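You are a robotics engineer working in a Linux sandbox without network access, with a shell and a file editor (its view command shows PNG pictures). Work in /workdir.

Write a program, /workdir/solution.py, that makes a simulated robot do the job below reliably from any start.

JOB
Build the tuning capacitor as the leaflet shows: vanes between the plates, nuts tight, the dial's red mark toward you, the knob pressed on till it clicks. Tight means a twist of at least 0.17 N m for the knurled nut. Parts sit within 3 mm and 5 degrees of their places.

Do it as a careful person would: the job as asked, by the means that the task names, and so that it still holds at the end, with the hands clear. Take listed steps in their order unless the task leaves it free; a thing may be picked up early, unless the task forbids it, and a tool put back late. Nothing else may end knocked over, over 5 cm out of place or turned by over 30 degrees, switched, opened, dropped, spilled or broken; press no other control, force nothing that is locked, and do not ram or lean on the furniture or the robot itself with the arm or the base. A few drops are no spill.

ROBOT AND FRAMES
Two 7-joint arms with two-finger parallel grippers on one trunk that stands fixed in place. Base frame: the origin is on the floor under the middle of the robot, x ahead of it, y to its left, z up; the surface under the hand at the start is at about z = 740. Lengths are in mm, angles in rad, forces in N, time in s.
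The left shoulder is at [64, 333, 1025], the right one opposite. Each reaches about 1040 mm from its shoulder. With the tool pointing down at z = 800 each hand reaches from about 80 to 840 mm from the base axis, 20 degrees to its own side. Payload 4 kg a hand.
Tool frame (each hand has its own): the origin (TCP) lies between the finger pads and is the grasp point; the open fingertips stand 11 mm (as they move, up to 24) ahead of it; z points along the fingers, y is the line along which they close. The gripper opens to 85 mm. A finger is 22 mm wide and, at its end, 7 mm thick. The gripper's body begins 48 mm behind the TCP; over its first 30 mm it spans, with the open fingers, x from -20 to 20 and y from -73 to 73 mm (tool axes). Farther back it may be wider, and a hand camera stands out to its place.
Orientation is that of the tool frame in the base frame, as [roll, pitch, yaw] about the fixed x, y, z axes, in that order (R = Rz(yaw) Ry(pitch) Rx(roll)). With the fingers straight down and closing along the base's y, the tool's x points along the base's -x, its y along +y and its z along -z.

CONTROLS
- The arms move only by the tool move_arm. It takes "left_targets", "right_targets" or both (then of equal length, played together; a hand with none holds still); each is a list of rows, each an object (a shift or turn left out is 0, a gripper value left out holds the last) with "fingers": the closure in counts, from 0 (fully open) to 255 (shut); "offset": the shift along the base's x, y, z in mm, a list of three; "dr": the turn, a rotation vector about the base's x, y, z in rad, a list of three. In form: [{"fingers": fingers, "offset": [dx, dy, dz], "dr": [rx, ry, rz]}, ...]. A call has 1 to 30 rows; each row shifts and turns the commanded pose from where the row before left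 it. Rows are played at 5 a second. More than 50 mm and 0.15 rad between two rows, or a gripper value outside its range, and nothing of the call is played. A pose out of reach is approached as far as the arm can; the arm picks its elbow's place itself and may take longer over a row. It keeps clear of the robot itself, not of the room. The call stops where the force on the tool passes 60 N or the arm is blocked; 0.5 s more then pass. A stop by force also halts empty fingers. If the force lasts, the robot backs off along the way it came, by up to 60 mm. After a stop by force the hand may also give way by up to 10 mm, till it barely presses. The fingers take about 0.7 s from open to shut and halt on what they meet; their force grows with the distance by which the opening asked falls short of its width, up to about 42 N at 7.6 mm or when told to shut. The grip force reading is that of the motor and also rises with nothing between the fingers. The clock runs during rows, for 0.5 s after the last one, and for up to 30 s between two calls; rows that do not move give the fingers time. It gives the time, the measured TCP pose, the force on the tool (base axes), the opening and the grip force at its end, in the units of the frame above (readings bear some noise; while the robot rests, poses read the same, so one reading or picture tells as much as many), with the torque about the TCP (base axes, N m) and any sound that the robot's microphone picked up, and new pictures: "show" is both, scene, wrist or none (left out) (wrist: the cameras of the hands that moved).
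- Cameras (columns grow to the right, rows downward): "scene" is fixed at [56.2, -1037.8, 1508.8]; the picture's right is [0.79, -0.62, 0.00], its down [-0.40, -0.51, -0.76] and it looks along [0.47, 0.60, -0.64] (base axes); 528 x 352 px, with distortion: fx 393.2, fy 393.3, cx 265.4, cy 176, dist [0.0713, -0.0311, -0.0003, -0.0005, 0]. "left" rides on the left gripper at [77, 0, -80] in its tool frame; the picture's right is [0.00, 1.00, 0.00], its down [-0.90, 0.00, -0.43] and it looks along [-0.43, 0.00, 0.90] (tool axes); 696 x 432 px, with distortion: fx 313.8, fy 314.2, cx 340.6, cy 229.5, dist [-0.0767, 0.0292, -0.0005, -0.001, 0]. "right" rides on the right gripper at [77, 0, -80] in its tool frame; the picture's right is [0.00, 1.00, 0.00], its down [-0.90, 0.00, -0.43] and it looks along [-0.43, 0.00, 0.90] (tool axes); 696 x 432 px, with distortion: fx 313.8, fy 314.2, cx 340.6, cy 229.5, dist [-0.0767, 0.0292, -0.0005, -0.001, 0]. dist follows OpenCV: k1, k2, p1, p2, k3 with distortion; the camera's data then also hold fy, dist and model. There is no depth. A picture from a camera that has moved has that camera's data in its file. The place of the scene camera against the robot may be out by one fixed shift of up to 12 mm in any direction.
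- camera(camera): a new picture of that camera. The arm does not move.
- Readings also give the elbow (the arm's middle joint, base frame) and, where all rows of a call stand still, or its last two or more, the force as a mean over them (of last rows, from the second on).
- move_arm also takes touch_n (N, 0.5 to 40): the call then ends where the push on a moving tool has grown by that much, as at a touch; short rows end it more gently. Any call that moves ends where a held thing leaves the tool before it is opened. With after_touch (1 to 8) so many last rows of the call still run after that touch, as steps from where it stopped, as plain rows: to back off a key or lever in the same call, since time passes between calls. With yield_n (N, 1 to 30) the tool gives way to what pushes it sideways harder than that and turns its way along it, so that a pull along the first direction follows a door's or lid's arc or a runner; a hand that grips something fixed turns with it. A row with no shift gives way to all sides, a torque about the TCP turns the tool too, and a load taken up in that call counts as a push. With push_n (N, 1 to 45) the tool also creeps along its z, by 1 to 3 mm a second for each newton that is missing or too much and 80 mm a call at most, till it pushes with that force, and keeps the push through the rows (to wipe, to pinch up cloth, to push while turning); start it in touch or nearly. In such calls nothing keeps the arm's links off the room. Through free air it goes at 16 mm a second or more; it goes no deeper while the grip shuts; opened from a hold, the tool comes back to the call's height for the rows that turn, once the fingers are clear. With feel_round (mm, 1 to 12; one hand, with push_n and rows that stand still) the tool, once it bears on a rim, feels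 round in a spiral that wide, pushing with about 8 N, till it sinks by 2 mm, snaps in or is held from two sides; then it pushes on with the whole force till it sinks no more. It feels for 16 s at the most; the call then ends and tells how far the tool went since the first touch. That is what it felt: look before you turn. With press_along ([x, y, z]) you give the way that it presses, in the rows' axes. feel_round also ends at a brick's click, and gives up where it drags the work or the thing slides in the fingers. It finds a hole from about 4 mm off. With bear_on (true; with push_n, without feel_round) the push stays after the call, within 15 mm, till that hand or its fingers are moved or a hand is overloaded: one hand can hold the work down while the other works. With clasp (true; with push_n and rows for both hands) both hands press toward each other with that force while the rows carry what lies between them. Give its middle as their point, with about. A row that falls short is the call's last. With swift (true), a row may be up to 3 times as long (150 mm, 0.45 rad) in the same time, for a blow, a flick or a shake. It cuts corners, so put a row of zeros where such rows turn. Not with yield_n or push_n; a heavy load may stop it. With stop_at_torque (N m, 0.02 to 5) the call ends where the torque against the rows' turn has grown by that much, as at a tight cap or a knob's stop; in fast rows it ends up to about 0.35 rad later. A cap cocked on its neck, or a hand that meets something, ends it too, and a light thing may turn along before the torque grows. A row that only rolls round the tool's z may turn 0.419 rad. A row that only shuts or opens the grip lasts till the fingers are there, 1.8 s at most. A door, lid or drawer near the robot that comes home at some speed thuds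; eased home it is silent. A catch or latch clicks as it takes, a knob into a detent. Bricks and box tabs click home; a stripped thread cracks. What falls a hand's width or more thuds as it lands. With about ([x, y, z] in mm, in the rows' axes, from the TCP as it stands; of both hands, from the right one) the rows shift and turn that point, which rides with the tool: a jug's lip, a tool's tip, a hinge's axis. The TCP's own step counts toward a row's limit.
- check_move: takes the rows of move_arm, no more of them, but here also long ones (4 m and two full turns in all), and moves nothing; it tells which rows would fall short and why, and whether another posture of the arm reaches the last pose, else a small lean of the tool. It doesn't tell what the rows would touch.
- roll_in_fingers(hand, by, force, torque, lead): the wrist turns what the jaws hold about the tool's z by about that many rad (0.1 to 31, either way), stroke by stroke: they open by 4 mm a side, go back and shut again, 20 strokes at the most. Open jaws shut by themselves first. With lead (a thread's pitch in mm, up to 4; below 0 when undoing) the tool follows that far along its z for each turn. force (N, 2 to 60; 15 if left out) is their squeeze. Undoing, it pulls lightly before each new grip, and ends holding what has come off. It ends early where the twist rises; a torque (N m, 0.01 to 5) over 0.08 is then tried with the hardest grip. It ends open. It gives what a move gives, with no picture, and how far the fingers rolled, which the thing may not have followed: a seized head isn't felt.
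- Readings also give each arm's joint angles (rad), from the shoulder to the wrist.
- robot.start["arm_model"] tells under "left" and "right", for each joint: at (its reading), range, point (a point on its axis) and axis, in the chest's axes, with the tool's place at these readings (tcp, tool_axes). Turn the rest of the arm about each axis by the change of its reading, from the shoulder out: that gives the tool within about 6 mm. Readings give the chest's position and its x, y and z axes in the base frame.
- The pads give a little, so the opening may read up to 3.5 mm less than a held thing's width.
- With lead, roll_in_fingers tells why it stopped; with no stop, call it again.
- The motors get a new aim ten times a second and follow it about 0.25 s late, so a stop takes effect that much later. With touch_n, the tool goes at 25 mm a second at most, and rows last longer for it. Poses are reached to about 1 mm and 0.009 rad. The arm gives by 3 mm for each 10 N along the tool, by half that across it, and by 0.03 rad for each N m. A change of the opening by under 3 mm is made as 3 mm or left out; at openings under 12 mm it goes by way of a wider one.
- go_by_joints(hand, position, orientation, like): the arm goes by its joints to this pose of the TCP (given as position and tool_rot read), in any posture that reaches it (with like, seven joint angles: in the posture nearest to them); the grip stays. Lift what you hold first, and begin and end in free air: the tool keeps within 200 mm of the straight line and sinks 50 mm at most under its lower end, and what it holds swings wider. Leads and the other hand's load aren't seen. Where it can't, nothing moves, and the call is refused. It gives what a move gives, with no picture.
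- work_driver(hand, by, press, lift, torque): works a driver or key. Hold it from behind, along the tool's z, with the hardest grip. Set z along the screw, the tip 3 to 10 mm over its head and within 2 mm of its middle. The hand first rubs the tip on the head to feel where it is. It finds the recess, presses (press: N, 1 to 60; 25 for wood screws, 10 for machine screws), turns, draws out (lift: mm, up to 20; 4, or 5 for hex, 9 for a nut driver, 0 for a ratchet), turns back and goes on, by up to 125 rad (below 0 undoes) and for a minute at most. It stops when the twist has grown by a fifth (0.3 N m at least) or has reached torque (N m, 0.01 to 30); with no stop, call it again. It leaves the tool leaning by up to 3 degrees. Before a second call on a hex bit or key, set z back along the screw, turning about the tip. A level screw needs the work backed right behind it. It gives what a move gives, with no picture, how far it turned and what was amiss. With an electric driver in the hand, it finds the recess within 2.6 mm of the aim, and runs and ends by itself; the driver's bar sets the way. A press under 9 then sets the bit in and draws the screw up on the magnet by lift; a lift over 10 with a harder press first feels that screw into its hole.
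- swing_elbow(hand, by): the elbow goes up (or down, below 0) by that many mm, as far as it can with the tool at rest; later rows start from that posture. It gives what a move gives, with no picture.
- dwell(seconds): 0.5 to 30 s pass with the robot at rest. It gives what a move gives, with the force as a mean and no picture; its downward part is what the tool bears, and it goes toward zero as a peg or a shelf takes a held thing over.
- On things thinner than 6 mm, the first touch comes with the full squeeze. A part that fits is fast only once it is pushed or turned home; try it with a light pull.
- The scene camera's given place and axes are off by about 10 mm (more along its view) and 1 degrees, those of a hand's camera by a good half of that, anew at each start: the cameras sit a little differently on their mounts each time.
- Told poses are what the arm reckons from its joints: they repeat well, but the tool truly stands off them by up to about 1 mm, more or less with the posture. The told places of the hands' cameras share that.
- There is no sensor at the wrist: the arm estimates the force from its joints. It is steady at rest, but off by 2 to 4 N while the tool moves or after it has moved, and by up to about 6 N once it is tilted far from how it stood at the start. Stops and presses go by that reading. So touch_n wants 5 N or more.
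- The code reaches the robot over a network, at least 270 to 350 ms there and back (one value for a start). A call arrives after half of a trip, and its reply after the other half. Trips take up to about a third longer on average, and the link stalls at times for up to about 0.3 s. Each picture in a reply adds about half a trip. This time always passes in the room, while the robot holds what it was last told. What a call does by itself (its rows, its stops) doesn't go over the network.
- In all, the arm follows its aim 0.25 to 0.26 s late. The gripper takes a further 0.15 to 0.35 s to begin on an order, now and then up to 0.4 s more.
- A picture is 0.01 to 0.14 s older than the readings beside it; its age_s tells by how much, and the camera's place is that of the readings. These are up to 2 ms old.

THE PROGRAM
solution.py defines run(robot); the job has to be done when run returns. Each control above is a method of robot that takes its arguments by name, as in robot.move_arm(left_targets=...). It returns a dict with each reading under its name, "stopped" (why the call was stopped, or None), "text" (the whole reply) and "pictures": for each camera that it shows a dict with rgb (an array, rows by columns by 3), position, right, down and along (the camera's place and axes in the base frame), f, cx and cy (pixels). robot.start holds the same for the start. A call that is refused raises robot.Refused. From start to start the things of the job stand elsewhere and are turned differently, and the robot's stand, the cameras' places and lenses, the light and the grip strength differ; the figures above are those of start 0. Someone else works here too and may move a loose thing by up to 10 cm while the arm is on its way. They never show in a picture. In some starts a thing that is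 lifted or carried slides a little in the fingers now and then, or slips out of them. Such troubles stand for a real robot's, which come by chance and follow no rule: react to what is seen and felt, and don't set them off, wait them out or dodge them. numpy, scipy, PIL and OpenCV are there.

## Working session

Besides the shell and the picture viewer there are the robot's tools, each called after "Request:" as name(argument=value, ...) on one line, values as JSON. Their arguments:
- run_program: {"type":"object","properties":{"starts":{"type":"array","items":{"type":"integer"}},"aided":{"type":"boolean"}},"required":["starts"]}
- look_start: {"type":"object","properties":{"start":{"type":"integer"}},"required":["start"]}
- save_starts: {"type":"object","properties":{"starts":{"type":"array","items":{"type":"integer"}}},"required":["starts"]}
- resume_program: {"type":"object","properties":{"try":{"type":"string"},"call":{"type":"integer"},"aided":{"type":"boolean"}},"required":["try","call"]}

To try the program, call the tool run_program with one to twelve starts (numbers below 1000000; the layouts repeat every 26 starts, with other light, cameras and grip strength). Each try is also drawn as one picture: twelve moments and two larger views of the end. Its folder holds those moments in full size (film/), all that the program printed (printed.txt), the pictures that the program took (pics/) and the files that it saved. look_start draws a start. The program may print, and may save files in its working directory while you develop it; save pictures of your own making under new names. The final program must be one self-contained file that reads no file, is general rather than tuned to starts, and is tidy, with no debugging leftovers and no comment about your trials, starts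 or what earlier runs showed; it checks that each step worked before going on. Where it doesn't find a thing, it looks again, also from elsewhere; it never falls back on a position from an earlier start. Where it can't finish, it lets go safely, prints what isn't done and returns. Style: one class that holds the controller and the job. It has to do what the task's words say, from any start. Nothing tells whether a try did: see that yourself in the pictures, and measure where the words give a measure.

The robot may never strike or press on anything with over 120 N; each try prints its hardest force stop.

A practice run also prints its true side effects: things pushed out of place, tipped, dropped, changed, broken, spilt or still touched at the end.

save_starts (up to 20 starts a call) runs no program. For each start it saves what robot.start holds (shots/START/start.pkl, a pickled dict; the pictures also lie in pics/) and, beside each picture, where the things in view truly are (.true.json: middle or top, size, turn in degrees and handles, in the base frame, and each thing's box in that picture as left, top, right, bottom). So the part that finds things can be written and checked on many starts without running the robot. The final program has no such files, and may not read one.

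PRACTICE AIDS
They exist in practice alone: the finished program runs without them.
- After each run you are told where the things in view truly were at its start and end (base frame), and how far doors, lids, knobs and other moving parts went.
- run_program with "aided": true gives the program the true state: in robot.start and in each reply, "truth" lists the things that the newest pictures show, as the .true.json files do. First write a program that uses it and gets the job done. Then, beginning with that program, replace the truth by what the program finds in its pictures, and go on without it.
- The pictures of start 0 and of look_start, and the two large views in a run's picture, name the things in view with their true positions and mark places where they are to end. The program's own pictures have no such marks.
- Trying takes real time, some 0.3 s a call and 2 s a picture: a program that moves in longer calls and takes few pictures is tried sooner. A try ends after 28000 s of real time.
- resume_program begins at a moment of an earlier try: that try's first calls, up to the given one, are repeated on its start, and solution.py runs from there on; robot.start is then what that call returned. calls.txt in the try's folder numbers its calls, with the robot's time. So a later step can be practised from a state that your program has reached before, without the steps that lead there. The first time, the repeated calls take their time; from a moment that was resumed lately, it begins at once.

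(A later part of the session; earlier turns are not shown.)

```bash
cd /workdir && sed -n 1,420p solution.py
```

```text
"""Builds the tuning capacitor on its jig with the right arm and its hand camera.

Lengths are in mm, angles in rad, poses are 4x4 matrices.  A part's frame has its origin on its
underside and, once the part is fitted, the axes of the jig: x away from the robot, z up.
"""
from types import SimpleNamespace

import cv2
import numpy as np
from scipy.spatial import cKDTree
from scipy.spatial.transform import Rotation

# A shape is a stack of layers (bottom, top, solids, cut-outs).  Each solid or cut-out is a
# rounded box (x, y, half length, half width, corner radius), so (x, y, 0, 0, r) is a disc.
SHAPES = {
    "plate": [(0, 8, [(0, 37, 0, 0, 6.9), (0, -37, 0, 0, 6.9)], [(0, 37, 0, 0, 3), (0, -37, 0, 0, 3)]),
              (8, 9, [(0, 0, 18, 45, 0)], [(-18, 0, 0, 0, 12), (0, 37, 0, 0, 3), (0, -37, 0, 0, 3)])],
    "vane": [(0, 1.2, [(0, 0, 0, 0, 27)], [(-20, 0, 20, 40, 0)]),
             (0, 8.5, [(0, 0, 0, 0, 8.8)], [(0, 0, 3.7, 3.7, 0)])],
    "bridge": [(0, 6, [(0, 37, 0, 0, 6), (0, -37, 0, 0, 6)], [(0, 37, 0, 0, 3), (0, -37, 0, 0, 3)]),
               (6, 11, [(1, 0, 11, 46, 0), (-18, 0, 11, 12, 0)],
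                [(-18, 0, 0, 0, 5.5), (0, 37, 0, 0, 3), (0, -37, 0, 0, 3)])],
    "nut": [(0, 6, [(0, 0, 0, 0, 7)], [(0, 0, 0, 0, 2.6)]), (6, 15.4, [(0, 0, 0, 0, 11.75)], [(0, 0, 0, 0, 2.6)])],
    "dial": [(0, 1.6, [(0, 0, 0, 0, 21.9)], []),
             (1.6, 8.6, [(0, 0, 0, 0, 8.85)], [(0, 0, 3.65, 3.65, 0)])],
    "knob": [(0, 2, [(0, 0, 0, 0, 15.5)], []), (2, 17.7, [(0, 0, 0, 0, 13.7)], []),
             (17.7, 18.5, [(0, 0, 0, 0, 11.4)], [])],
    "jig": [(0, 10, [(7, 0, 39.8, 53.8, 1)], []), (10, 15.7, [(12, 0, 24.8, 45.8, 1)], []),
            (15.7, 28, [(0, 0, 0, 0, 7.8)], []),
            (15.7, 91, [(18, 37, 0, 0, 2.4), (18, -37, 0, 0, 2.4)], []),
            (28, 90, [(0, 0, 3.4, 3.4, 0)], []), (90, 103, [(0, 0, 0, 0, 3.05)], [])],
}
# Flat templates for the first search: height, half size, gap to the bench round it, turns in degrees.
TEMPLATES = {"plate": (9, 58, 1.5, range(0, 360, 8)), "vane": (2, 36, 1.5, range(0, 360, 8)),
             "bridge": (11, 58, 1.5, range(0, 360, 8)), "nut": (16, 26, 3, [0]), "dial": (2, 30, 1.5, [0]),
             "knob": (9, 30, 5, [0]), "jig": (12, 80, 5, range(-40, 41, 5))}
COUNTS = {"plate": 6, "vane": 5, "bridge": 1, "nut": 2, "dial": 1, "knob": 1}
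ROUND = ("nut", "knob")
# Where the fingers take a part: x, y, the fingertips' height, and the part's width there.
GRIPS = {"plate": (0, 26, 2, 36), "vane": (0, 0, 2.4, 18), "bridge": (-8.5, 0, 2, 41),
         "nut": (0, 0, 3, 24), "dial": (0, 0, 2.8, 18), "knob": (0, 0, 3.2, 28)}
# The same for a part that has fallen over.
UPSET_GRIPS = {"plate": (0, 37, 2.7, 14), "vane": (0, 0, 2.5, 54), "bridge": (0, 37, 6.5, 13),
               "nut": (0, 0, 2.2, 24), "dial": (0, 0, 2.5, 44), "knob": (0, 0, 2.5, 28)}
# To tip such a part over, the hand takes it leaning one way and lets it go leaning the other.
# How far past the grip the fingertips' low corner then stands, and the two leans.
TIPPING = {"plate": (3, 0.77, 1.08), "vane": (0, 0.77, 1.2), "bridge": (1, 0.77, 1.2),
           "nut": (4.5, 0.72, 0.78), "dial": (1, 0.77, 1.2), "knob": (7, 0.72, 0.78)}
# The height of a part's underside in the jig's frame when it first meets a post or the shaft.
ENTRY = {"plate": 91, "vane": 103, "bridge": 97, "nut": 91, "dial": 103, "knob": 103}
# The same height to which it is then lowered, and that under which it is safely on.
THREADED = {"plate": (82.5, 85), "vane": (82.5, 85), "bridge": (82.5, 85),
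            "nut": (84, 88), "dial": (82.5, 85), "knob": (92, 95)}
# The leaflet's steps: each part with its seat in the jig's frame.
STEPS = ([("vane", (0, 0, 23.5 + 4.5 * layer)) if layer % 2 else ("plate", (18, 0, 16 + 4.5 * layer))
          for layer in range(11)]
         + [("bridge", (18, 0, 70)), ("nut", (18, -37, 81)), ("nut", (18, 37, 81)),
            ("dial", (0, 0, 81)), ("knob", (0, 0, 90.5))])
# The gripper's body, its camera, the box opposite and the wrist, as (low corner, high corner) in the tool frame.
BODY = [((-40, -40, -300), (40, 40, -85)), ((40, -24, -130), (100, 24, -74)),
        ((-55, -20, -130), (-28, 20, -74)), ((-58, -58, -400), (58, 58, -220))]
DOWN = np.diag([-1.0, 1.0, -1.0, 1.0])  # the tool pointing down with its camera toward the robot
SHOULDER = (60, -333, 0)                # from the chest
WRIST, REACH = 309, 728                 # from the TCP back to the wrist; from the shoulder out to it
CRUISE = 152                            # the TCP's height over the bench that clears the jig


class Builder:
    """The controller and the job."""

    def __init__(self, robot):
        self.robot = robot
        self.read(robot.start)
        self.aim = self.tool.copy()
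        self.shoulder = np.add(robot.start["chest position"], SHOULDER)
        self.told_mount = np.linalg.inv(self.tool) @ self.camera_pose(robot.start["pictures"]["right"])
        self.mount = self.told_mount.copy()
        self.outlines = {kind: [self.outline(solids, cuts) for _, _, solids, cuts in layers]
                         for kind, layers in SHAPES.items()}
        self.bench = 740.0
        self.jig = None
        self.carried = None
        self.loose = []
        self.fitted = []
        self.upset = set()
        self.surveyed = False
        self.clutter = self.standing = np.empty((0, 3))
        self.bare = None
        self.heap = None
        self.random = np.random.default_rng(0)

    # ------------------------------------------------------------------ geometry

    @staticmethod
    def pose(position=(0, 0, 0), turn=(0, 0, 0)):
        """The pose with this position and this rotation vector."""
        matrix = np.eye(4)
        matrix[:3, :3] = cv2.Rodrigues(np.array(turn, float))[0]
        matrix[:3, 3] = position
        return matrix

    @staticmethod
    def apply(pose, points):
        return np.asarray(points, float) @ pose[:3, :3].T + pose[:3, 3]

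    @staticmethod
    def heading(pose):
        return np.arctan2(-pose[0, 1], pose[1, 1])

    @staticmethod
    def distance(solids, cuts, points):
        """Signed distance of points from a layer's outline, negative within the material."""
        def nearest(boxes):
            best = np.full(points.shape[:-1], np.inf)
            for x, y, half_x, half_y, radius in boxes:
                dx, dy = abs(points[..., 0] - x) - half_x, abs(points[..., 1] - y) - half_y
                outside = np.hypot(np.maximum(dx, 0), np.maximum(dy, 0))
                best = np.minimum(best, outside + np.minimum(np.maximum(dx, dy), 0) - radius)
            return best
        return np.maximum(nearest(solids), -nearest(cuts))

    def outline(self, solids, cuts):
        """Evenly spaced points round a layer, their outward normals, and which belong to cut-outs."""
        rows = []
        for sign, boxes in ((1, solids), (-1, cuts)):
            for x, y, half_x, half_y, radius in boxes:
                if half_x == 0:
                    angles = np.linspace(0, 2 * np.pi, max(20, int(4 * radius)), endpoint=False)
                    rows += [(x + radius * np.cos(a), y + radius * np.sin(a),
                              sign * np.cos(a), sign * np.sin(a), sign < 0) for a in angles]
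                    continue
                for side in (-1, 1):
                    for t in np.linspace(1.2 - half_y, half_y - 1.2, max(5, int(half_y))):
                        rows.append((x + side * (half_x + radius), y + t, sign * side, 0, sign < 0))
                    for t in np.linspace(1.2 - half_x, half_x - 1.2, max(5, int(half_x))):
                        rows.append((x + t, y + side * (half_y + radius), 0, sign * side, sign < 0))
        rows = np.array(rows, float)
        points, normals = rows[:, :2], rows[:, 2:4]
        keep = ((self.distance(solids, cuts, points + 0.6 * normals) > 0.5)
                & (self.distance(solids, cuts, points - 0.6 * normals) < -0.5))
        return points[keep], normals[keep], rows[keep, 4] > 0

    def surface(self, kind, pose):
        """Points all over the tops and undersides of a shape's layers."""
        square, points = self.grid((0, 0), 60, 0, 3.0).reshape(-1, 3)[:, :2], []
        for (bottom, top, solids, cuts), (rim, _, _) in zip(SHAPES[kind], self.outlines[kind]):
            flat = np.vstack([rim, square[self.distance(solids, cuts, square) < 0]])
            points += [np.column_stack([flat, np.full(len(flat), level)]) for level in (bottom, top)]
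        return self.apply(pose, np.vstack(points))

    @staticmethod
    def quarters(pose):
        """0 for a part that is upright, 1 for one on its side, 2 for one upside down."""
        return int(pose[2, 2] < 0.5) + int(pose[2, 2] < -0.5)

    def rest(self, kind, quarters):
        """The pose of a part, overturned by so many quarter turns, against the place on which it lies."""
        if quarters == 1:
            return self.pose((-np.mean(SHAPES[kind][1][:2]), 0, GRIPS[kind][3] / 2), (0, np.pi / 2, 0))
        return self.pose((0, 0, SHAPES[kind][-1][1]), (np.pi, 0, 0)) if quarters else np.eye(4)

    def place(self, kind, pose):
        """The place on which a part lies.  It slopes if the part leans on something."""
        return pose @ np.linalg.inv(self.rest(kind, self.quarters(pose)))

    def level(self, pose):
        """The level place on the bench under a pose."""
        return self.pose((*pose[:2, 3], self.bench), (0, 0, self.heading(pose)))

    @staticmethod
    def tip_length(opening):
        """How far the fingertips stand ahead of the TCP at this opening."""
        return float(np.interp(opening, (0, 18, 35, 52, 70, 85), (24.2, 24.2, 23.2, 20.9, 16.6, 11)))

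    def gripper_boxes(self, opening):
        """The fingers, their links and the palm as boxes (low corner, high corner) in the tool frame."""
        tip, half = self.tip_length(opening), opening / 2
        finger = [(11, half, half + 7, 0, 6), (11, half, half + 13, 6, 37), (14, half, half + 30, 37, 50),
                  (18, half - 4, min(half + 39, 73), 50, 66), (20, 0, min(half + 54, 73), 66, 100)]
        boxes = []
        for half_x, inner, outer, low, high in finger:
            boxes.append(((-half_x, inner, tip - high), (half_x, outer, tip - low)))
            boxes.append(((-half_x, -outer, tip - high), (half_x, -inner, tip - low)))
        return np.array(boxes, float)

    def lowest(self, tool, opening):
        """The height of the hand's lowest corner."""
        corners = np.vstack([self.gripper_boxes(opening), BODY]) * tool[2, :3]
        return tool[2, 3] + corners.min(1).sum(1).min()

    # ------------------------------------------------------------------ pictures

    def make_view(self, picture):
        """A picture that came with the last readings: the tool's pose, and colours relative to the blue bench."""
        self.tool[:3, :3] = self.camera_pose(picture)[:3, :3] @ self.told_mount[:3, :3].T
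        rgb = picture["rgb"].astype(np.float32)
        logs = np.log(cv2.GaussianBlur(rgb, (0, 0), 0.7) + 6)
        warmth = logs[..., 0] - logs[..., 2]
        lit = logs[..., 1] > np.percentile(logs[..., 1], 30)
        warmth -= np.percentile(warmth[lit], 15) + 0.015
        bench = np.median(logs[..., 1][lit & (abs(warmth) < 0.05)])
        return SimpleNamespace(
            rgb=rgb, warmth=warmth, light=logs[..., 1] - bench, red=logs[..., 0] - logs[..., 1],
            tool=self.tool.copy(), opening=self.opening,
            focal=np.array([picture["f"], picture.get("fy", picture["f"])]),
            centre=np.array([picture["cx"], picture["cy"]]), dist=picture.get("dist", np.zeros(5)))

    @staticmethod
    def camera_pose(picture):
        u, _, v = np.linalg.svd(np.column_stack([picture["right"], picture["down"], picture["along"]]))
        pose = np.eye(4)
        pose[:3, :3], pose[:3, 3] = u @ v, picture["position"]
        return pose

    def project(self, view, points, mount=None):
        """The pixels of points given in the base frame."""
        camera = view.tool @ (self.mount if mount is None else mount)
        local = (points - camera[:3, 3]) @ camera[:3, :3]
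        x, y = (np.clip(local[..., i] / np.maximum(local[..., 2], 1), -1.6, 1.6) for i in (0, 1))
        k1, k2, p1, p2, k3 = view.dist
        r2 = x * x + y * y
        gain = 1 + r2 * (k1 + r2 * (k2 + r2 * k3))
        return view.centre + view.focal * np.stack([x * gain + 2 * p1 * x * y + p2 * (r2 + 2 * x * x),
                                                    y * gain + 2 * p2 * x * y + p1 * (r2 + 2 * y * y)], -1)

    @staticmethod
    def sample(image, pixels):
        """The image at a two-dimensional array of pixels."""
        return cv2.remap(image, pixels.astype(np.float32), None, cv2.INTER_CUBIC, borderMode=cv2.BORDER_REPLICATE)

    def in_sight(self, view, points, margin):
        """Which points lie within the picture and not behind the fingers."""
        pixels = self.project(view, points)
        height, width = view.warmth.shape
        seen = (pixels.min(-1) > 5) & (pixels[..., 0] < width - 6) & (pixels[..., 1] < height - 6)
        eye = self.mount[:3, 3]
        rays = self.apply(np.linalg.inv(view.tool), points) - eye + 1e-9
        for low, high in self.gripper_boxes(view.opening):
            a, b = (low - margin - eye) / rays, (high + margin - eye) / rays
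            enter, leave = np.minimum(a, b).max(-1), np.maximum(a, b).min(-1)
            seen &= (enter > leave) | (enter > 1) | (leave < 0)
        return seen

    def behind(self, view, points, kind, pose, margin):
        """Which points are hidden from the camera by a shape at this pose."""
        inverse = np.linalg.inv(pose)
        eye, local = self.apply(inverse @ view.tool, self.mount[:3, 3]), self.apply(inverse, points)
        rays = (eye - local + 1e-9) / np.linalg.norm(eye - local, axis=1)[:, None]
        nearest, hidden = -(local * rays).sum(1), np.zeros(len(points), bool)
        for (bottom, top, solids, cuts), (rim, _, _) in zip(SHAPES[kind], self.outlines[kind]):
            size = np.hypot(np.linalg.norm(rim, axis=1).max() + margin, top) + 1
            a, b = (bottom - local[:, 2]) / rays[:, 2], (top - local[:, 2]) / rays[:, 2]
            enter = np.maximum(np.minimum(a, b), np.maximum(nearest - size, 0.5))
            leave = np.minimum(np.maximum(a, b), nearest + size)
            through = np.flatnonzero(leave > enter + 0.1)
            if len(through):
                count = 2 + int((leave - enter)[through].max() / 2.5)
                steps = np.linspace(enter[through], leave[through], count, axis=1)
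                path = local[through, None] + steps[..., None] * rays[through, None]
                hidden[through] |= (self.distance(solids, cuts, path) < margin).any(1)
        return hidden

    # ------------------------------------------------------------------ fitting shapes to edges

    def model_edges(self, view, kind, pose, covers=()):
        """Points on the visible edges of a shape, with tangents and normals, in the shape's frame."""
        eye = self.apply(np.linalg.inv(pose) @ view.tool, self.mount[:3, 3])
        rows, on_side = [], self.quarters(pose) == 1
        for (bottom, top, solids, _), (points, normals, cut) in zip(SHAPES[kind], self.outlines[kind]):
            near, far = (top, bottom) if 2 * eye[2] > top + bottom else (bottom, top)
            flat = np.zeros((len(points), 1))
            rim = np.hstack([points, flat + near, normals[:, ::-1] * (-1, 1), flat, normals, flat])
            if top - bottom < 12 or kind == "knob":
                rows.append(rim)
            flank = ((eye[:2] - points) * normals).sum(1) / (abs(eye[2] - near) + 1e-9) * (top - bottom)
            if kind in ("vane", "dial", "knob") or on_side:
                foot = rim[(flank > 1.5) & ~cut]
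                foot[:, 2] = far
                rows.append(foot)
            if top - bottom >= (5 if on_side else 12):
                for x, y, half_x, half_y, radius in solids:
                    towards = (eye[:2] - (x, y)) / np.linalg.norm(eye[:2] - (x, y))
                    for side in (-1, 1):
                        out = side * np.array([-towards[1], towards[0]])
                        edge = (x, y) + np.sign(out) * (half_x, half_y) + radius * out
                        rows.append([(*edge, z, 0, 0, 1, *out, 0) for z in np.arange(bottom + 1.5, top - 1, 1.5)])
        rows = np.vstack(rows)
        points = self.apply(pose, rows[:, :3])
        clear = self.apply(pose, rows[:, :3] + 0.8 * rows[:, 6:])
        seen = self.in_sight(view, points, 1.0) & ~self.behind(view, clear, kind, pose, 0.3)
        for other, place in covers:
            seen &= ~self.behind(view, points, other, place, 1.5)
        return rows[seen]

    def edge_pixels(self, view, pose, rows):
        """The pixels of model edge points and the edges' outward normals in the picture."""
        pixels, ahead, out = (self.project(view, self.apply(pose, rows[:, :3] + step))
                              for step in (0, 0.1 * rows[:, 3:6], 0.1 * rows[:, 6:]))
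        normals = (ahead - pixels)[:, ::-1] * (1, -1)
        normals *= np.sign((normals * (out - pixels)).sum(1))[:, None]
        return pixels, normals / (np.linalg.norm(normals, axis=1)[:, None] + 1e-12)

    def find_edges(self, view, pose, rows, reach):
        """Searches across each model edge for the picture's edge, up to reach pixels either way."""
        pixels, normals = self.edge_pixels(view, pose, rows)
        steps = np.arange(-reach - 2, reach + 2.1, 0.5)
        across = pixels[:, None] + steps[:, None] * normals[:, None]
        along = (normals[:, ::-1] * (1, -1))[:, None]
        profile = sum(self.sample(view.rgb, across + k * along) for k in (-1, 0, 1)) / 3
        slope = cv2.filter2D(profile, -1, np.array([[-1, -4, -5, 0, 5, 4, 1]]) / 16.0)
        strength = np.linalg.norm(slope, axis=2)[:, 3:-3]
        steps, middle = steps[4:-4], strength[:, 1:-1]
        peaks = (middle >= strength[:, :-2]) & (middle > strength[:, 2:])
        best = (np.sqrt(middle) * peaks * np.exp(-0.5 * (steps / reach) ** 2)).argmax(1)
        index = np.arange(len(rows))
        before, peak, after = (strength[index, best + k] for k in (0, 1, 2))
        shift = steps[best] + 0.25 * (after - before) / np.maximum(2 * peak - before - after, 1e-6)
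        weight = peaks[index, best] * np.clip((peak - 3) / 12, 0, 1)
        return SimpleNamespace(view=view, points=rows[:, :3], normals=normals, weight=weight,
                               pixels=pixels + np.clip(shift, -reach, reach)[:, None] * normals)

    def edge_errors(self, edges, pose, mount=None):
        pixels = self.project(edges.view, self.apply(pose, edges.points), mount)
        return ((pixels - edges.pixels) * edges.normals).sum(1)

    def solve(self, errors, spread, start, scale):
        """Robust Gauss-Newton fit of errors (pixels, weights), each unknown held near zero by its spread."""
        spread, values = np.array(spread, float), np.array(start, float)
        free = np.flatnonzero(spread > 0)
        for _ in range(5):
            error, weight = errors(values)
            jacobian = np.array([(errors(values + 1e-4 * np.eye(len(values))[i])[0] - error) / 1e-4 for i in free])
            weighted = jacobian * weight / (1 + (error / scale) ** 2)
            prior = 1 / spread[free] ** 2
            values[free] -= np.linalg.solve(weighted @ jacobian.T + np.diag(prior),
                                            weighted @ error + prior * values[free])
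        return values

    def fit(self, view, kind, guess, spread, covers=(), reaches=(6, 4, 2.5, 2)):
        """Fits a shape to a picture.  Gives its pose and the share of its edges that were found there."""
        rest = self.rest(kind, self.quarters(guess))
        place, values = guess @ np.linalg.inv(rest), np.zeros(6)

        def placed(values):
            return place @ self.pose(values[:3], values[3:]) @ rest

        for reach in reaches:
            rows = self.model_edges(view, kind, placed(values), covers)
            if len(rows) < 15:
                return guess, 0.0
            edges = self.find_edges(view, placed(values), rows, reach)
            values = self.solve(lambda v: (self.edge_errors(edges, placed(v)), edges.weight),
                                spread, values, reach / 4)
        close = abs(self.edge_errors(edges, placed(values))) < 0.8
        return placed(values), float(np.mean(close & (edges.weight > 0.15)))

    # ------------------------------------------------------------------ finding things on the bench

    @staticmethod
    def grid(centre, half, height, step=2.0):
        """A level square of points round a centre; rows run along x."""
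        ticks = np.arange(-round(half / step), round(half / step) + 1) * step
        x, y = np.meshgrid(centre[0] + ticks, centre[1] + ticks, indexing="ij")
        return np.stack([x, y, np.full_like(x, height)], -1)

    def colours(self, view, points):
        """How far the picture shows something other than bench, and brass, at these points."""
        pixels = self.project(view, points)
        warmth, light = self.sample(view.warmth, pixels), self.sample(view.light, pixels)
        solid = np.maximum((warmth - 0.04) / 0.08, (-0.9 - light) / 0.3)
        return np.clip(solid, 0, 1), np.clip((warmth - 0.55) / 0.2, 0, 1)

    def footprint(self, kind, place, points):
        """Signed distance of points from a shape on a place, as seen from above."""
        local = self.apply(np.linalg.inv(place), points)
        return np.min([self.distance(solids, cuts, local) for _, _, solids, cuts in SHAPES[kind]], 0)

    def contrast(self, view, kind, points, masks):
        """For each pair of masks slid over a grid: how well the first is filled by a part and the second by bench."""
        solid, brass = self.colours(view, points)
        filled = solid * {"vane": 0.85 + 0.15 * brass, "dial": 1, "jig": 1}.get(kind, 1 - brass)
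        seen = self.in_sight(view, points, 4).astype(np.float32)
        if kind != "jig":
            on_jig = self.distance(*SHAPES["jig"][0][2:], self.apply(np.linalg.inv(self.jig), points)) < 3
            filled[on_jig], solid[on_jig] = 0.6, 0.2

        def mean(image, mask):
            mask = (mask / mask.sum()).astype(np.float32)
            known = cv2.matchTemplate(seen, mask, cv2.TM_CCORR)
            return cv2.matchTemplate(image * seen, mask, cv2.TM_CCORR) / np.maximum(known, 0.7)

        return np.array([mean(filled, inside) + mean(1 - solid, round_it) - 1 for inside, round_it in masks])

    def candidates(self, view, kind, centre, half):
        """Where a flat template of this kind matches the picture, best first."""
        level, size, gap, yaws = TEMPLATES[kind]
        yaws, square = np.radians(yaws), self.grid((0, 0), size, 0)
        away = [self.footprint(kind, self.pose(turn=(0, 0, yaw)), square) for yaw in yaws]
        scores = self.contrast(view, kind, self.grid(centre, half + size, self.bench + level),
                               [(gaps < -0.5, (gaps > gap) & (gaps < gap + 5)) for gaps in away])
        best, turns, places = scores.max(0), yaws[scores.argmax(0)], self.grid(centre, half, self.bench)
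        found = []
        while best.max() > 0.55 and len(found) < 12:
            cell = np.unravel_index(best.argmax(), best.shape)
            found.append(self.pose(places[cell], (0, 0, turns[cell])))
            best[np.linalg.norm(places - places[cell], axis=2) < 28] = 0
        return found

    def silhouette(self, view, kind, guess, slack):
        """Shifts a guess by up to slack to where its silhouette stands out best.  Gives (pose, score)."""
        size = TEMPLATES[kind][1] + 14
        points = self.grid(guess[:2, 3], size, self.bench)
        inside = self.behind(view, points.reshape(-1, 3), kind, guess, -0.5).reshape(points.shape[:2])
        if not inside.any():
            return guess, 0.0
        gaps = 2 * cv2.distanceTransform((~inside).astype(np.uint8), cv2.DIST_L2, 5)
        scores = self.contrast(view, kind, self.grid(guess[:2, 3], size + slack, self.bench),
                               [(inside, (gaps > 4.2) & (gaps < 8.2))])[0]
        cell = np.unravel_index(scores.argmax(), scores.shape)
        return self.pose(self.grid((0, 0), slack, 0)[cell]) @ guess, float(scores[cell])
```

```bash
cd /workdir && cat src/30_detect.py | sed -n 66,170p; cat src/40_move.py src/50_survey.py
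```

```text
    def rings(self, view, image, pose, height, radii, count=48):
        """An image's values on circles round a shape's axis, masked where they are out of sight."""
        angles = np.linspace(0, 2 * np.pi, count, endpoint=False)
        radius, angle = np.meshgrid(radii, angles, indexing="ij")
        points = self.apply(pose, np.stack([radius * np.cos(angle), radius * np.sin(angle), 0 * angle + height], -1))
        return np.ma.array(self.sample(image, self.project(view, points)), mask=~self.in_sight(view, points, 1))

    def red_mark(self, view, pose):
        """The dial's pose turned so that its red mark points along -x, or None if no mark shows."""
        red = self.rings(view, view.red, pose, 1.6, np.arange(13, 19.1, 1), 180)
        weight = np.clip((red - np.ma.median(red)).filled(0) - 0.25, 0, 0.25).sum(0)
        if weight.sum() < 3:
            return None
        angle = np.angle(np.sum(weight * np.exp(1j * np.linspace(0, 2 * np.pi, 180, endpoint=False))))
        return pose @ self.pose(turn=(0, 0, angle - np.pi))

    def looks_right(self, view, kind, pose):
        """Tells the round parts and their faces apart by the bore, the knob's bright cap and the dial's mark."""
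        quarters = self.quarters(pose)
        if kind == "dial":
            return (self.red_mark(view, pose) is None) == bool(quarters)
        if kind not in ROUND or quarters == 1:
            return True
        rings = [self.rings(view, view.light, pose, 0 if quarters else SHAPES[kind][-1][1], radii).compressed()
                 for radii in ((0.5, 1.2), (4.5, 6), (13, 14))]
        if not all(map(len, rings)):
            return False
        centre, face, rim = (np.percentile(ring, share) for ring, share in zip(rings, (50, 50, 25)))
        if kind == "nut" or quarters:
            return centre < face - 0.4
        return rim < face - 0.4 < centre

    def match(self, view, kind, guess, leaning=False):
        """The part that lies about as a guess has it, or None.

        A nut mirrors the bench, so its silhouette tells less than that of other parts.
        """
        quarters = self.quarters(guess)
        guess, score = self.silhouette(view, kind, guess, 10 if quarters or kind != "nut" else 0)
        marked = kind == "dial" and not quarters
        if marked:
            guess = self.red_mark(view, guess)
        if score < 0.5 or guess is None:
            return None
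        turn = 0.25 if quarters == 1 else 0.15 * (kind in ("plate", "vane", "bridge"))
        spread = (4, 4, 4, 0.2, 0.2, turn) if leaning else (4, 4, 0.3, 0, 0, turn)
        reaches = (8, 6, 4, 2.5, 2) if leaning else (6, 4, 2.5, 2)
        pose, quality = max((self.fit(view, kind, guess @ self.pose((0, 0, shift)), spread, self.assembly(), reaches)
                             for shift in ((-2.5, 0, 2.5) if quarters == 1 else (0,))), key=lambda fit: fit[1])
        if not self.looks_right(view, kind, pose) or self.quarters(pose) != quarters:
            return None
        score = self.silhouette(view, kind, pose, 0)[1]
        least = 0.55 if quarters == 1 or leaning else 0.7
        total = 1.28 if quarters == 1 else 1.36 if leaning or kind in ROUND else 1.5
        if score < least or score + quality < total:
            return None
        return SimpleNamespace(kind=kind, pose=self.red_mark(view, pose) if marked else pose,
                               score=score + quality - 0.25 * leaning)

    def identify(self, view, kind, place):
        """The part of this kind that lies near a place, or None.  One that has fallen may lie any way up."""
        def best(*parts):
            return max(filter(None, parts), key=lambda part: part.score, default=None)

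        if kind not in self.upset:
            return self.match(view, kind, place)
        part = best(*(self.match(view, kind, place @ self.rest(kind, quarters)) for quarters in (0, 2)))
        if part and part.score > 1.7:
            return part
        if kind in ROUND:
            return best(part, *(self.match(view, kind, place @ self.pose(turn=(0, 0, yaw)) @ self.rest(kind, 1))
                                for yaw in np.radians(range(0, 360, 24))))
        for lean in ((0, 0), (0.2, 0), (-0.2, 0), (0, 0.45), (0, -0.45)):
            for quarters in (0, 2):
                guess = place @ self.pose(turn=(*lean, 0)) @ self.rest(kind, quarters)
                guess = self.shifted(guess, self.bench + 2 - self.surface(kind, guess)[:, 2].min())
                part = best(part, self.match(view, kind, guess, leaning=True))
        return part

    def assembly(self):
        return [("jig", self.jig)] + [(part.kind, part.pose) for part in self.fitted]

    def parts_in(self, view, centre, half):
        """The loose parts that a picture shows within a square of the bench."""
        found = [self.identify(view, kind, place) for kind in COUNTS
                 for place in self.candidates(view, kind, centre, half)]
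        return self.distinct(filter(None, found))

    def apart(self, part, others):
        points = self.surface(part.kind, part.pose)
        return all(self.footprint(other.kind, self.place(other.kind, other.pose), points).min() > -4
                   for other in others)

    def distinct(self, parts):
        """Keeps the best of the finds that overlap."""
        kept = []
        for part in sorted(parts, key=lambda part: -part.score):
            if self.apart(part, kept):
                kept.append(part)
        return kept

    # ------------------------------------------------------------------ moving

    def read(self, reply):
        self.reply = reply
        self.opening = reply["right_gripper_width"]
        self.tool = self.pose(reply["right_position"],
                              Rotation.from_euler("xyz", reply["right_tool_rot"]).as_rotvec())

    def look(self):
        self.play([{}], show="wrist")
        return self.make_view(self.reply["pictures"]["right"])

    def upright(self, position, yaw, lean=(0, 0)):
        """A pose of the tool pointing down, turned about the vertical and then leaned."""
        return self.pose(position, (*lean, 0)) @ self.pose(turn=(0, 0, yaw)) @ DOWN

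    def azimuth(self, pose):
        return np.arctan2(pose[1, 3] - self.shoulder[1], pose[0, 3] - self.shoulder[0])

    def coordinates(self, pose, wrist=0.0):
        """A tool pose as position, yaw and lean, with the yaw that the last joint reaches near this angle."""
        axis = np.cross((0, 0, -1), pose[:3, 2])
        lean = axis / np.sinc(np.arccos(min(1.0, -pose[2, 2])) / np.pi)
        lowest = self.azimuth(pose) + wrist
        yaw = lowest + (self.heading(self.pose(turn=-lean) @ pose) - lowest) % (2 * np.pi)
        return np.r_[pose[:3, 3], yaw, lean[:2]]

    def overreach(self, pose):
        return np.linalg.norm(self.apply(pose, (0, 0, -WRIST)) - self.shoulder) - REACH

    def reachable(self, pose, pivot=0.0):
        """The pose, leaned outward about a point pivot ahead of the TCP as far as the arm needs to reach it."""
        azimuth, point = self.azimuth(pose), self.apply(pose, (0, 0, pivot))
        step = self.pose(point, 0.01 * np.array([np.sin(azimuth), -np.cos(azimuth), 0])) @ self.pose(-point)
        for _ in range(60):
            if self.overreach(pose) > 0:
                pose = step @ pose
        return pose

    def shifted(self, pose, up):
        return self.pose((0, 0, up)) @ pose

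    def play(self, rows, **options):
        """Plays rows.  Tells whether they ran to their end; raises LookupError if the carried part is gone."""
        for first in range(0, len(rows), 30):
            self.read(self.robot.move_arm(right_targets=rows[first:first + 30], **options))
            if self.reply["stopped"]:
                self.aim = self.tool.copy()
                break
        if self.carried and ("left the tool" in (self.reply["stopped"] or "") or not self.holds(self.carried)):
            self.upset.add(self.carried.part.kind)
            self.carried, self.surveyed = None, False
            raise LookupError("the part slipped out of the fingers")
        return not self.reply["stopped"]

    def move(self, *targets, step=40, opening=None, free=True, **options):
        """Goes through poses along straight lines.  Tells whether it got to the last one.

        In free air the readings also correct what is known of the pose that the arm aims at.
        """
        here = self.coordinates(self.aim, self.reply["right_joint angles"][6])
        last, rows = self.aim, []
        for target in targets:
            way = self.coordinates(target) - here
            turn = abs(way[3]) + np.linalg.norm(way[4:])
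            count = int(np.ceil(max(np.linalg.norm(way[:3]) / step, turn / min(0.14, step / 100), 1)))
            for point in np.linspace(here, here + way, count + 1)[1:]:
                pose = self.upright(point[:3], point[3], point[4:])
                rows.append({"offset": (pose - last)[:3, 3].tolist(),
                             "dr": Rotation.from_matrix(pose[:3, :3] @ last[:3, :3].T).as_rotvec().tolist()})
                last = pose
            here = here + way
        if opening is not None:
            rows[0]["fingers"] = self.closure(opening)
        self.aim = last
        if not self.play(rows, **options):
            return False
        if free:
            error = np.linalg.inv(self.aim) @ self.tool
            shift, turn = error[:3, 3], Rotation.from_matrix(error[:3, :3]).as_rotvec()
            scatter = np.linalg.norm(shift) < 1.3 and np.linalg.norm(turn) < 0.03
            self.aim = self.aim @ self.pose(0.4 * shift, 0.6 * turn) if scatter else self.tool.copy()
        return True

    def travel(self, target, **options):
        """Goes up, across above the jig's height, and down to a pose."""
        ends = [self.reachable(self.shifted(pose, max(0, self.bench + CRUISE - pose[2, 3])))
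                for pose in (self.aim, target)]
        return self.move(*ends, self.reachable(target), **options)

    @staticmethod
    def closure(opening):
        return int(round(np.interp(opening, (0, 18.4, 28.1, 35.1, 52.2, 85), (255, 200, 170, 150, 100, 0))))

    def fingers(self, opening):
        self.play([{"fingers": self.closure(opening)}, {}, {}])

    def holds(self, grasp):
        return abs(self.opening - grasp.width) < 3.6

    def rise(self, height, step=15):
        """Goes straight up to this height of the TCP over the bench."""
        self.move(self.reachable(self.shifted(self.aim, max(0, self.bench + height - self.aim[2, 3]))), step=step)

    def let_go(self, width):
        self.carried = None
        self.fingers(width + 7)

    # ------------------------------------------------------------------ getting to know the bench

    def viewpoint(self, centre, yaw, span, lean=(0, 0)):
        """The tool pose that has a point in the middle of the picture, span away from the camera."""
        pose = self.upright((0, 0, 0), np.radians(yaw), np.radians(lean))
        pose[:3, 3] = centre - self.apply(pose @ self.mount, (0, 0, span))
        return pose

    def jig_in(self, view, centre, half):
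        """The jig's pose as one picture shows it, or None."""
        for guess in self.candidates(view, "jig", centre, half)[:3]:
            pose, quality = self.fit(view, "jig", guess, (5, 5, 5, 0.015, 0.015, 0.1))
            if quality > 0.4:
                return pose
        return None

    def find_jig(self):
        view = self.look()
        for side in (0, -150, 150, -300, 300, None):
            self.jig = self.jig_in(view, view.tool[:2, 3] + (100, 0), 300)
            if self.jig is not None or side is None:
                return self.jig is not None
            self.travel(self.upright(self.shoulder * (1, 1, 0) + (400, side - 100, self.bench + 280), np.pi / 2))
            view = self.look()

    def calibrate(self):
        """Looks at the jig from all round and finds both its pose and how the camera sits on the hand."""
        views, poses = [], []
        for yaw, span, lean in ((20, 330, (0, 0)), (90, 250, (0, 0)), (90, 290, (-24, 0)), (100, 290, (18, 0)),
                                (180, 270, (0, 0)), (270, 250, (0, 0)), (270, 290, (24, 0)), (260, 290, (-18, 0))):
            self.travel(self.viewpoint(self.apply(self.jig, (8, 0, 15)), yaw, span, lean), opening=85)
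            view = self.look()
            pose = self.jig_in(view, self.jig[:2, 3], 40)
            if pose is not None:
                views.append(view)
                poses.append(pose)
        return len(views) >= 5 and self.adjust(views, poses)

    def adjust(self, views, poses):
        """Fits the jig's pose and the camera's mount to all pictures at once.  Tells whether they agree."""
        level = self.pose((*np.mean(poses, 0)[:2, 3], self.bench), (0, 0, self.heading(np.mean(poses, 0))))

        def unpack(values):
            return (level @ self.pose(values[:3], (0, 0, values[3])),
                    self.told_mount @ self.pose(values[4:7], values[7:]))

        def errors(values):
            jig, mount = unpack(values)
            return (np.concatenate([self.edge_errors(edges, jig, mount) for edges in found]),
                    np.concatenate([edges.weight for edges in found]) / 30)

        values = np.zeros(10)
        for reach, scale in ((2, 20), (3, 1), (2, 0.5)):
            found = [self.find_edges(view, pose, self.model_edges(view, "jig", pose), reach)
                     for view, pose in zip(views, poses)]
            values = self.solve(errors, (20, 20, 5, 0.1, 8, 8, 8, 0.03, 0.03, 0.03), values, scale)
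            self.jig, self.mount = unpack(values)
            poses = [self.jig] * len(views)
        self.bench = self.jig[2, 3]
        error, weight = errors(values)
        self.note("calibrated", len(views), values, self.jig, np.median(abs(error[weight > 0.01])))
        return np.median(abs(error[weight > 0.01])) < 0.6

    def missing(self):
        kinds = [part.kind for part in self.loose + self.fitted]
        return [kind for kind, count in COUNTS.items() if kinds.count(kind) < count]

    def survey(self):
        """Finds the loose parts round the jig, and whatever else stands on the bench."""
        self.loose, views = [], []
        stations = [(90, 0, 140), (90, 0, -30), (90, 0, -200), (90, 0, -370), (270, -20, -170), (270, -20, 60),
                    (270, -20, 290), (90, -140, 100), (90, -140, -100), (90, -140, -300)]
        for yaw, ahead, side in stations:
            station = self.upright((0, 0, 0), np.radians(yaw))
            station[:3, 3] = self.jig[:3, 3] + (ahead, side, 300) - self.apply(station, self.mount[:3, 3])
            self.travel(station, opening=85)
            views.append(self.look())
            centre = self.apply(views[-1].tool @ self.mount, (0, 0, 330))
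            self.loose = self.distinct(self.loose + self.parts_in(views[-1], centre, 280))
            if len(views) >= 4 and not self.missing():
                break
        self.upset.update(self.missing())
        self.map_clutter(views)
        self.heap = self.find_heap(views) if self.missing() and self.bare is not None else None
        self.note("heap", None if self.heap is None else (len(self.heap), self.heap.mean(0)))
        self.surveyed = True
        self.note("survey", len(views), self.missing(), len(self.loose), [(p.kind, self.quarters(p.pose), p.score, self.place(p.kind, p.pose)) for p in self.loose if p.pose[2, 2] < 0.999 or p.pose[2, 3] > self.bench + 2])

    def map_clutter(self, views):
        """Takes what is neither bench nor part to rise as steeply as the leaflet does, except at the bench's front."""
        def morph(mask, operation, size):
            return cv2.morphologyEx(mask.astype(np.uint8), operation, np.ones((size, size), np.uint8))

        points = self.grid(self.jig[:2, 3], 520, self.bench, 4.0)
        seen = [self.in_sight(view, points, 4) for view in views]
        covered = np.all([(self.colours(view, points)[0] > 0.5) | ~shown for view, shown in zip(views, seen)], 0)
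        for kind, pose in [("jig", self.jig)] + [(part.kind, part.pose) for part in self.loose]:
            covered &= self.footprint(kind, self.place(kind, pose), points) > 6
        solid = morph(morph(covered, cv2.MORPH_OPEN, 4), cv2.MORPH_CLOSE, 15)
        if self.bare is None and not self.missing():
            bare = points[cv2.distanceTransform(1 - solid, cv2.DIST_L2, 5) > 9]
            self.bare = bare[np.linalg.norm(bare - self.jig[:3, 3], axis=1) < 400]
        front = points[..., 0] < np.percentile(points[solid == 0][:, 0], 1) + 100
        rise = 6 + 2.1 * 4 * cv2.distanceTransform(solid, cv2.DIST_L2, 5)
        points[..., 2] += np.where(front, np.minimum(rise, 30), rise)
        self.clutter, self.standing = points[solid > 0], points[(solid > 0) & np.any(seen, 0) & ~front]

    def covered_by(self, view, clouds, points):
        """Which points show within the outline of any of these clouds of points."""
        mask = np.zeros(view.warmth.shape, np.float32)
        for cloud in clouds:
            cv2.fillConvexPoly(mask, cv2.convexHull(self.project(view, cloud).astype(np.int32)), 1)
        return self.sample(cv2.dilate(mask, np.ones((7, 7))), self.project(view, points)) > 0.5

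    def find_heap(self, views):
        """The points of the largest thing that no known part explains where the bench was bare, or None."""
        stack = np.vstack([self.surface(kind, pose) for kind, pose in self.assembly()])
        low = stack[:, 2] < self.bench + 17
        clouds = [stack[~low]] + [self.surface(part.kind, part.pose) for part in self.loose]
        points, votes = self.bare[None] + np.arange(2, 31, 4)[:, None, None] * (0, 0, 1), 0
        for view in views:
            solid, brass = self.colours(view, points)
            strange = np.where(self.covered_by(view, [stack[low]], points), brass, solid) > 0.5
            strange &= ~self.covered_by(view, clouds, points)
            votes = votes + self.in_sight(view, points, 4) * (strange - 3 * (solid < 0.3))
        points = points[votes >= 4]
        if len(points) < 8:
            return None
        middle = points[cKDTree(points).query_ball_point(points, 20, return_length=True).argmax()]
        return points[np.linalg.norm(points - middle, axis=1) < 50]
```

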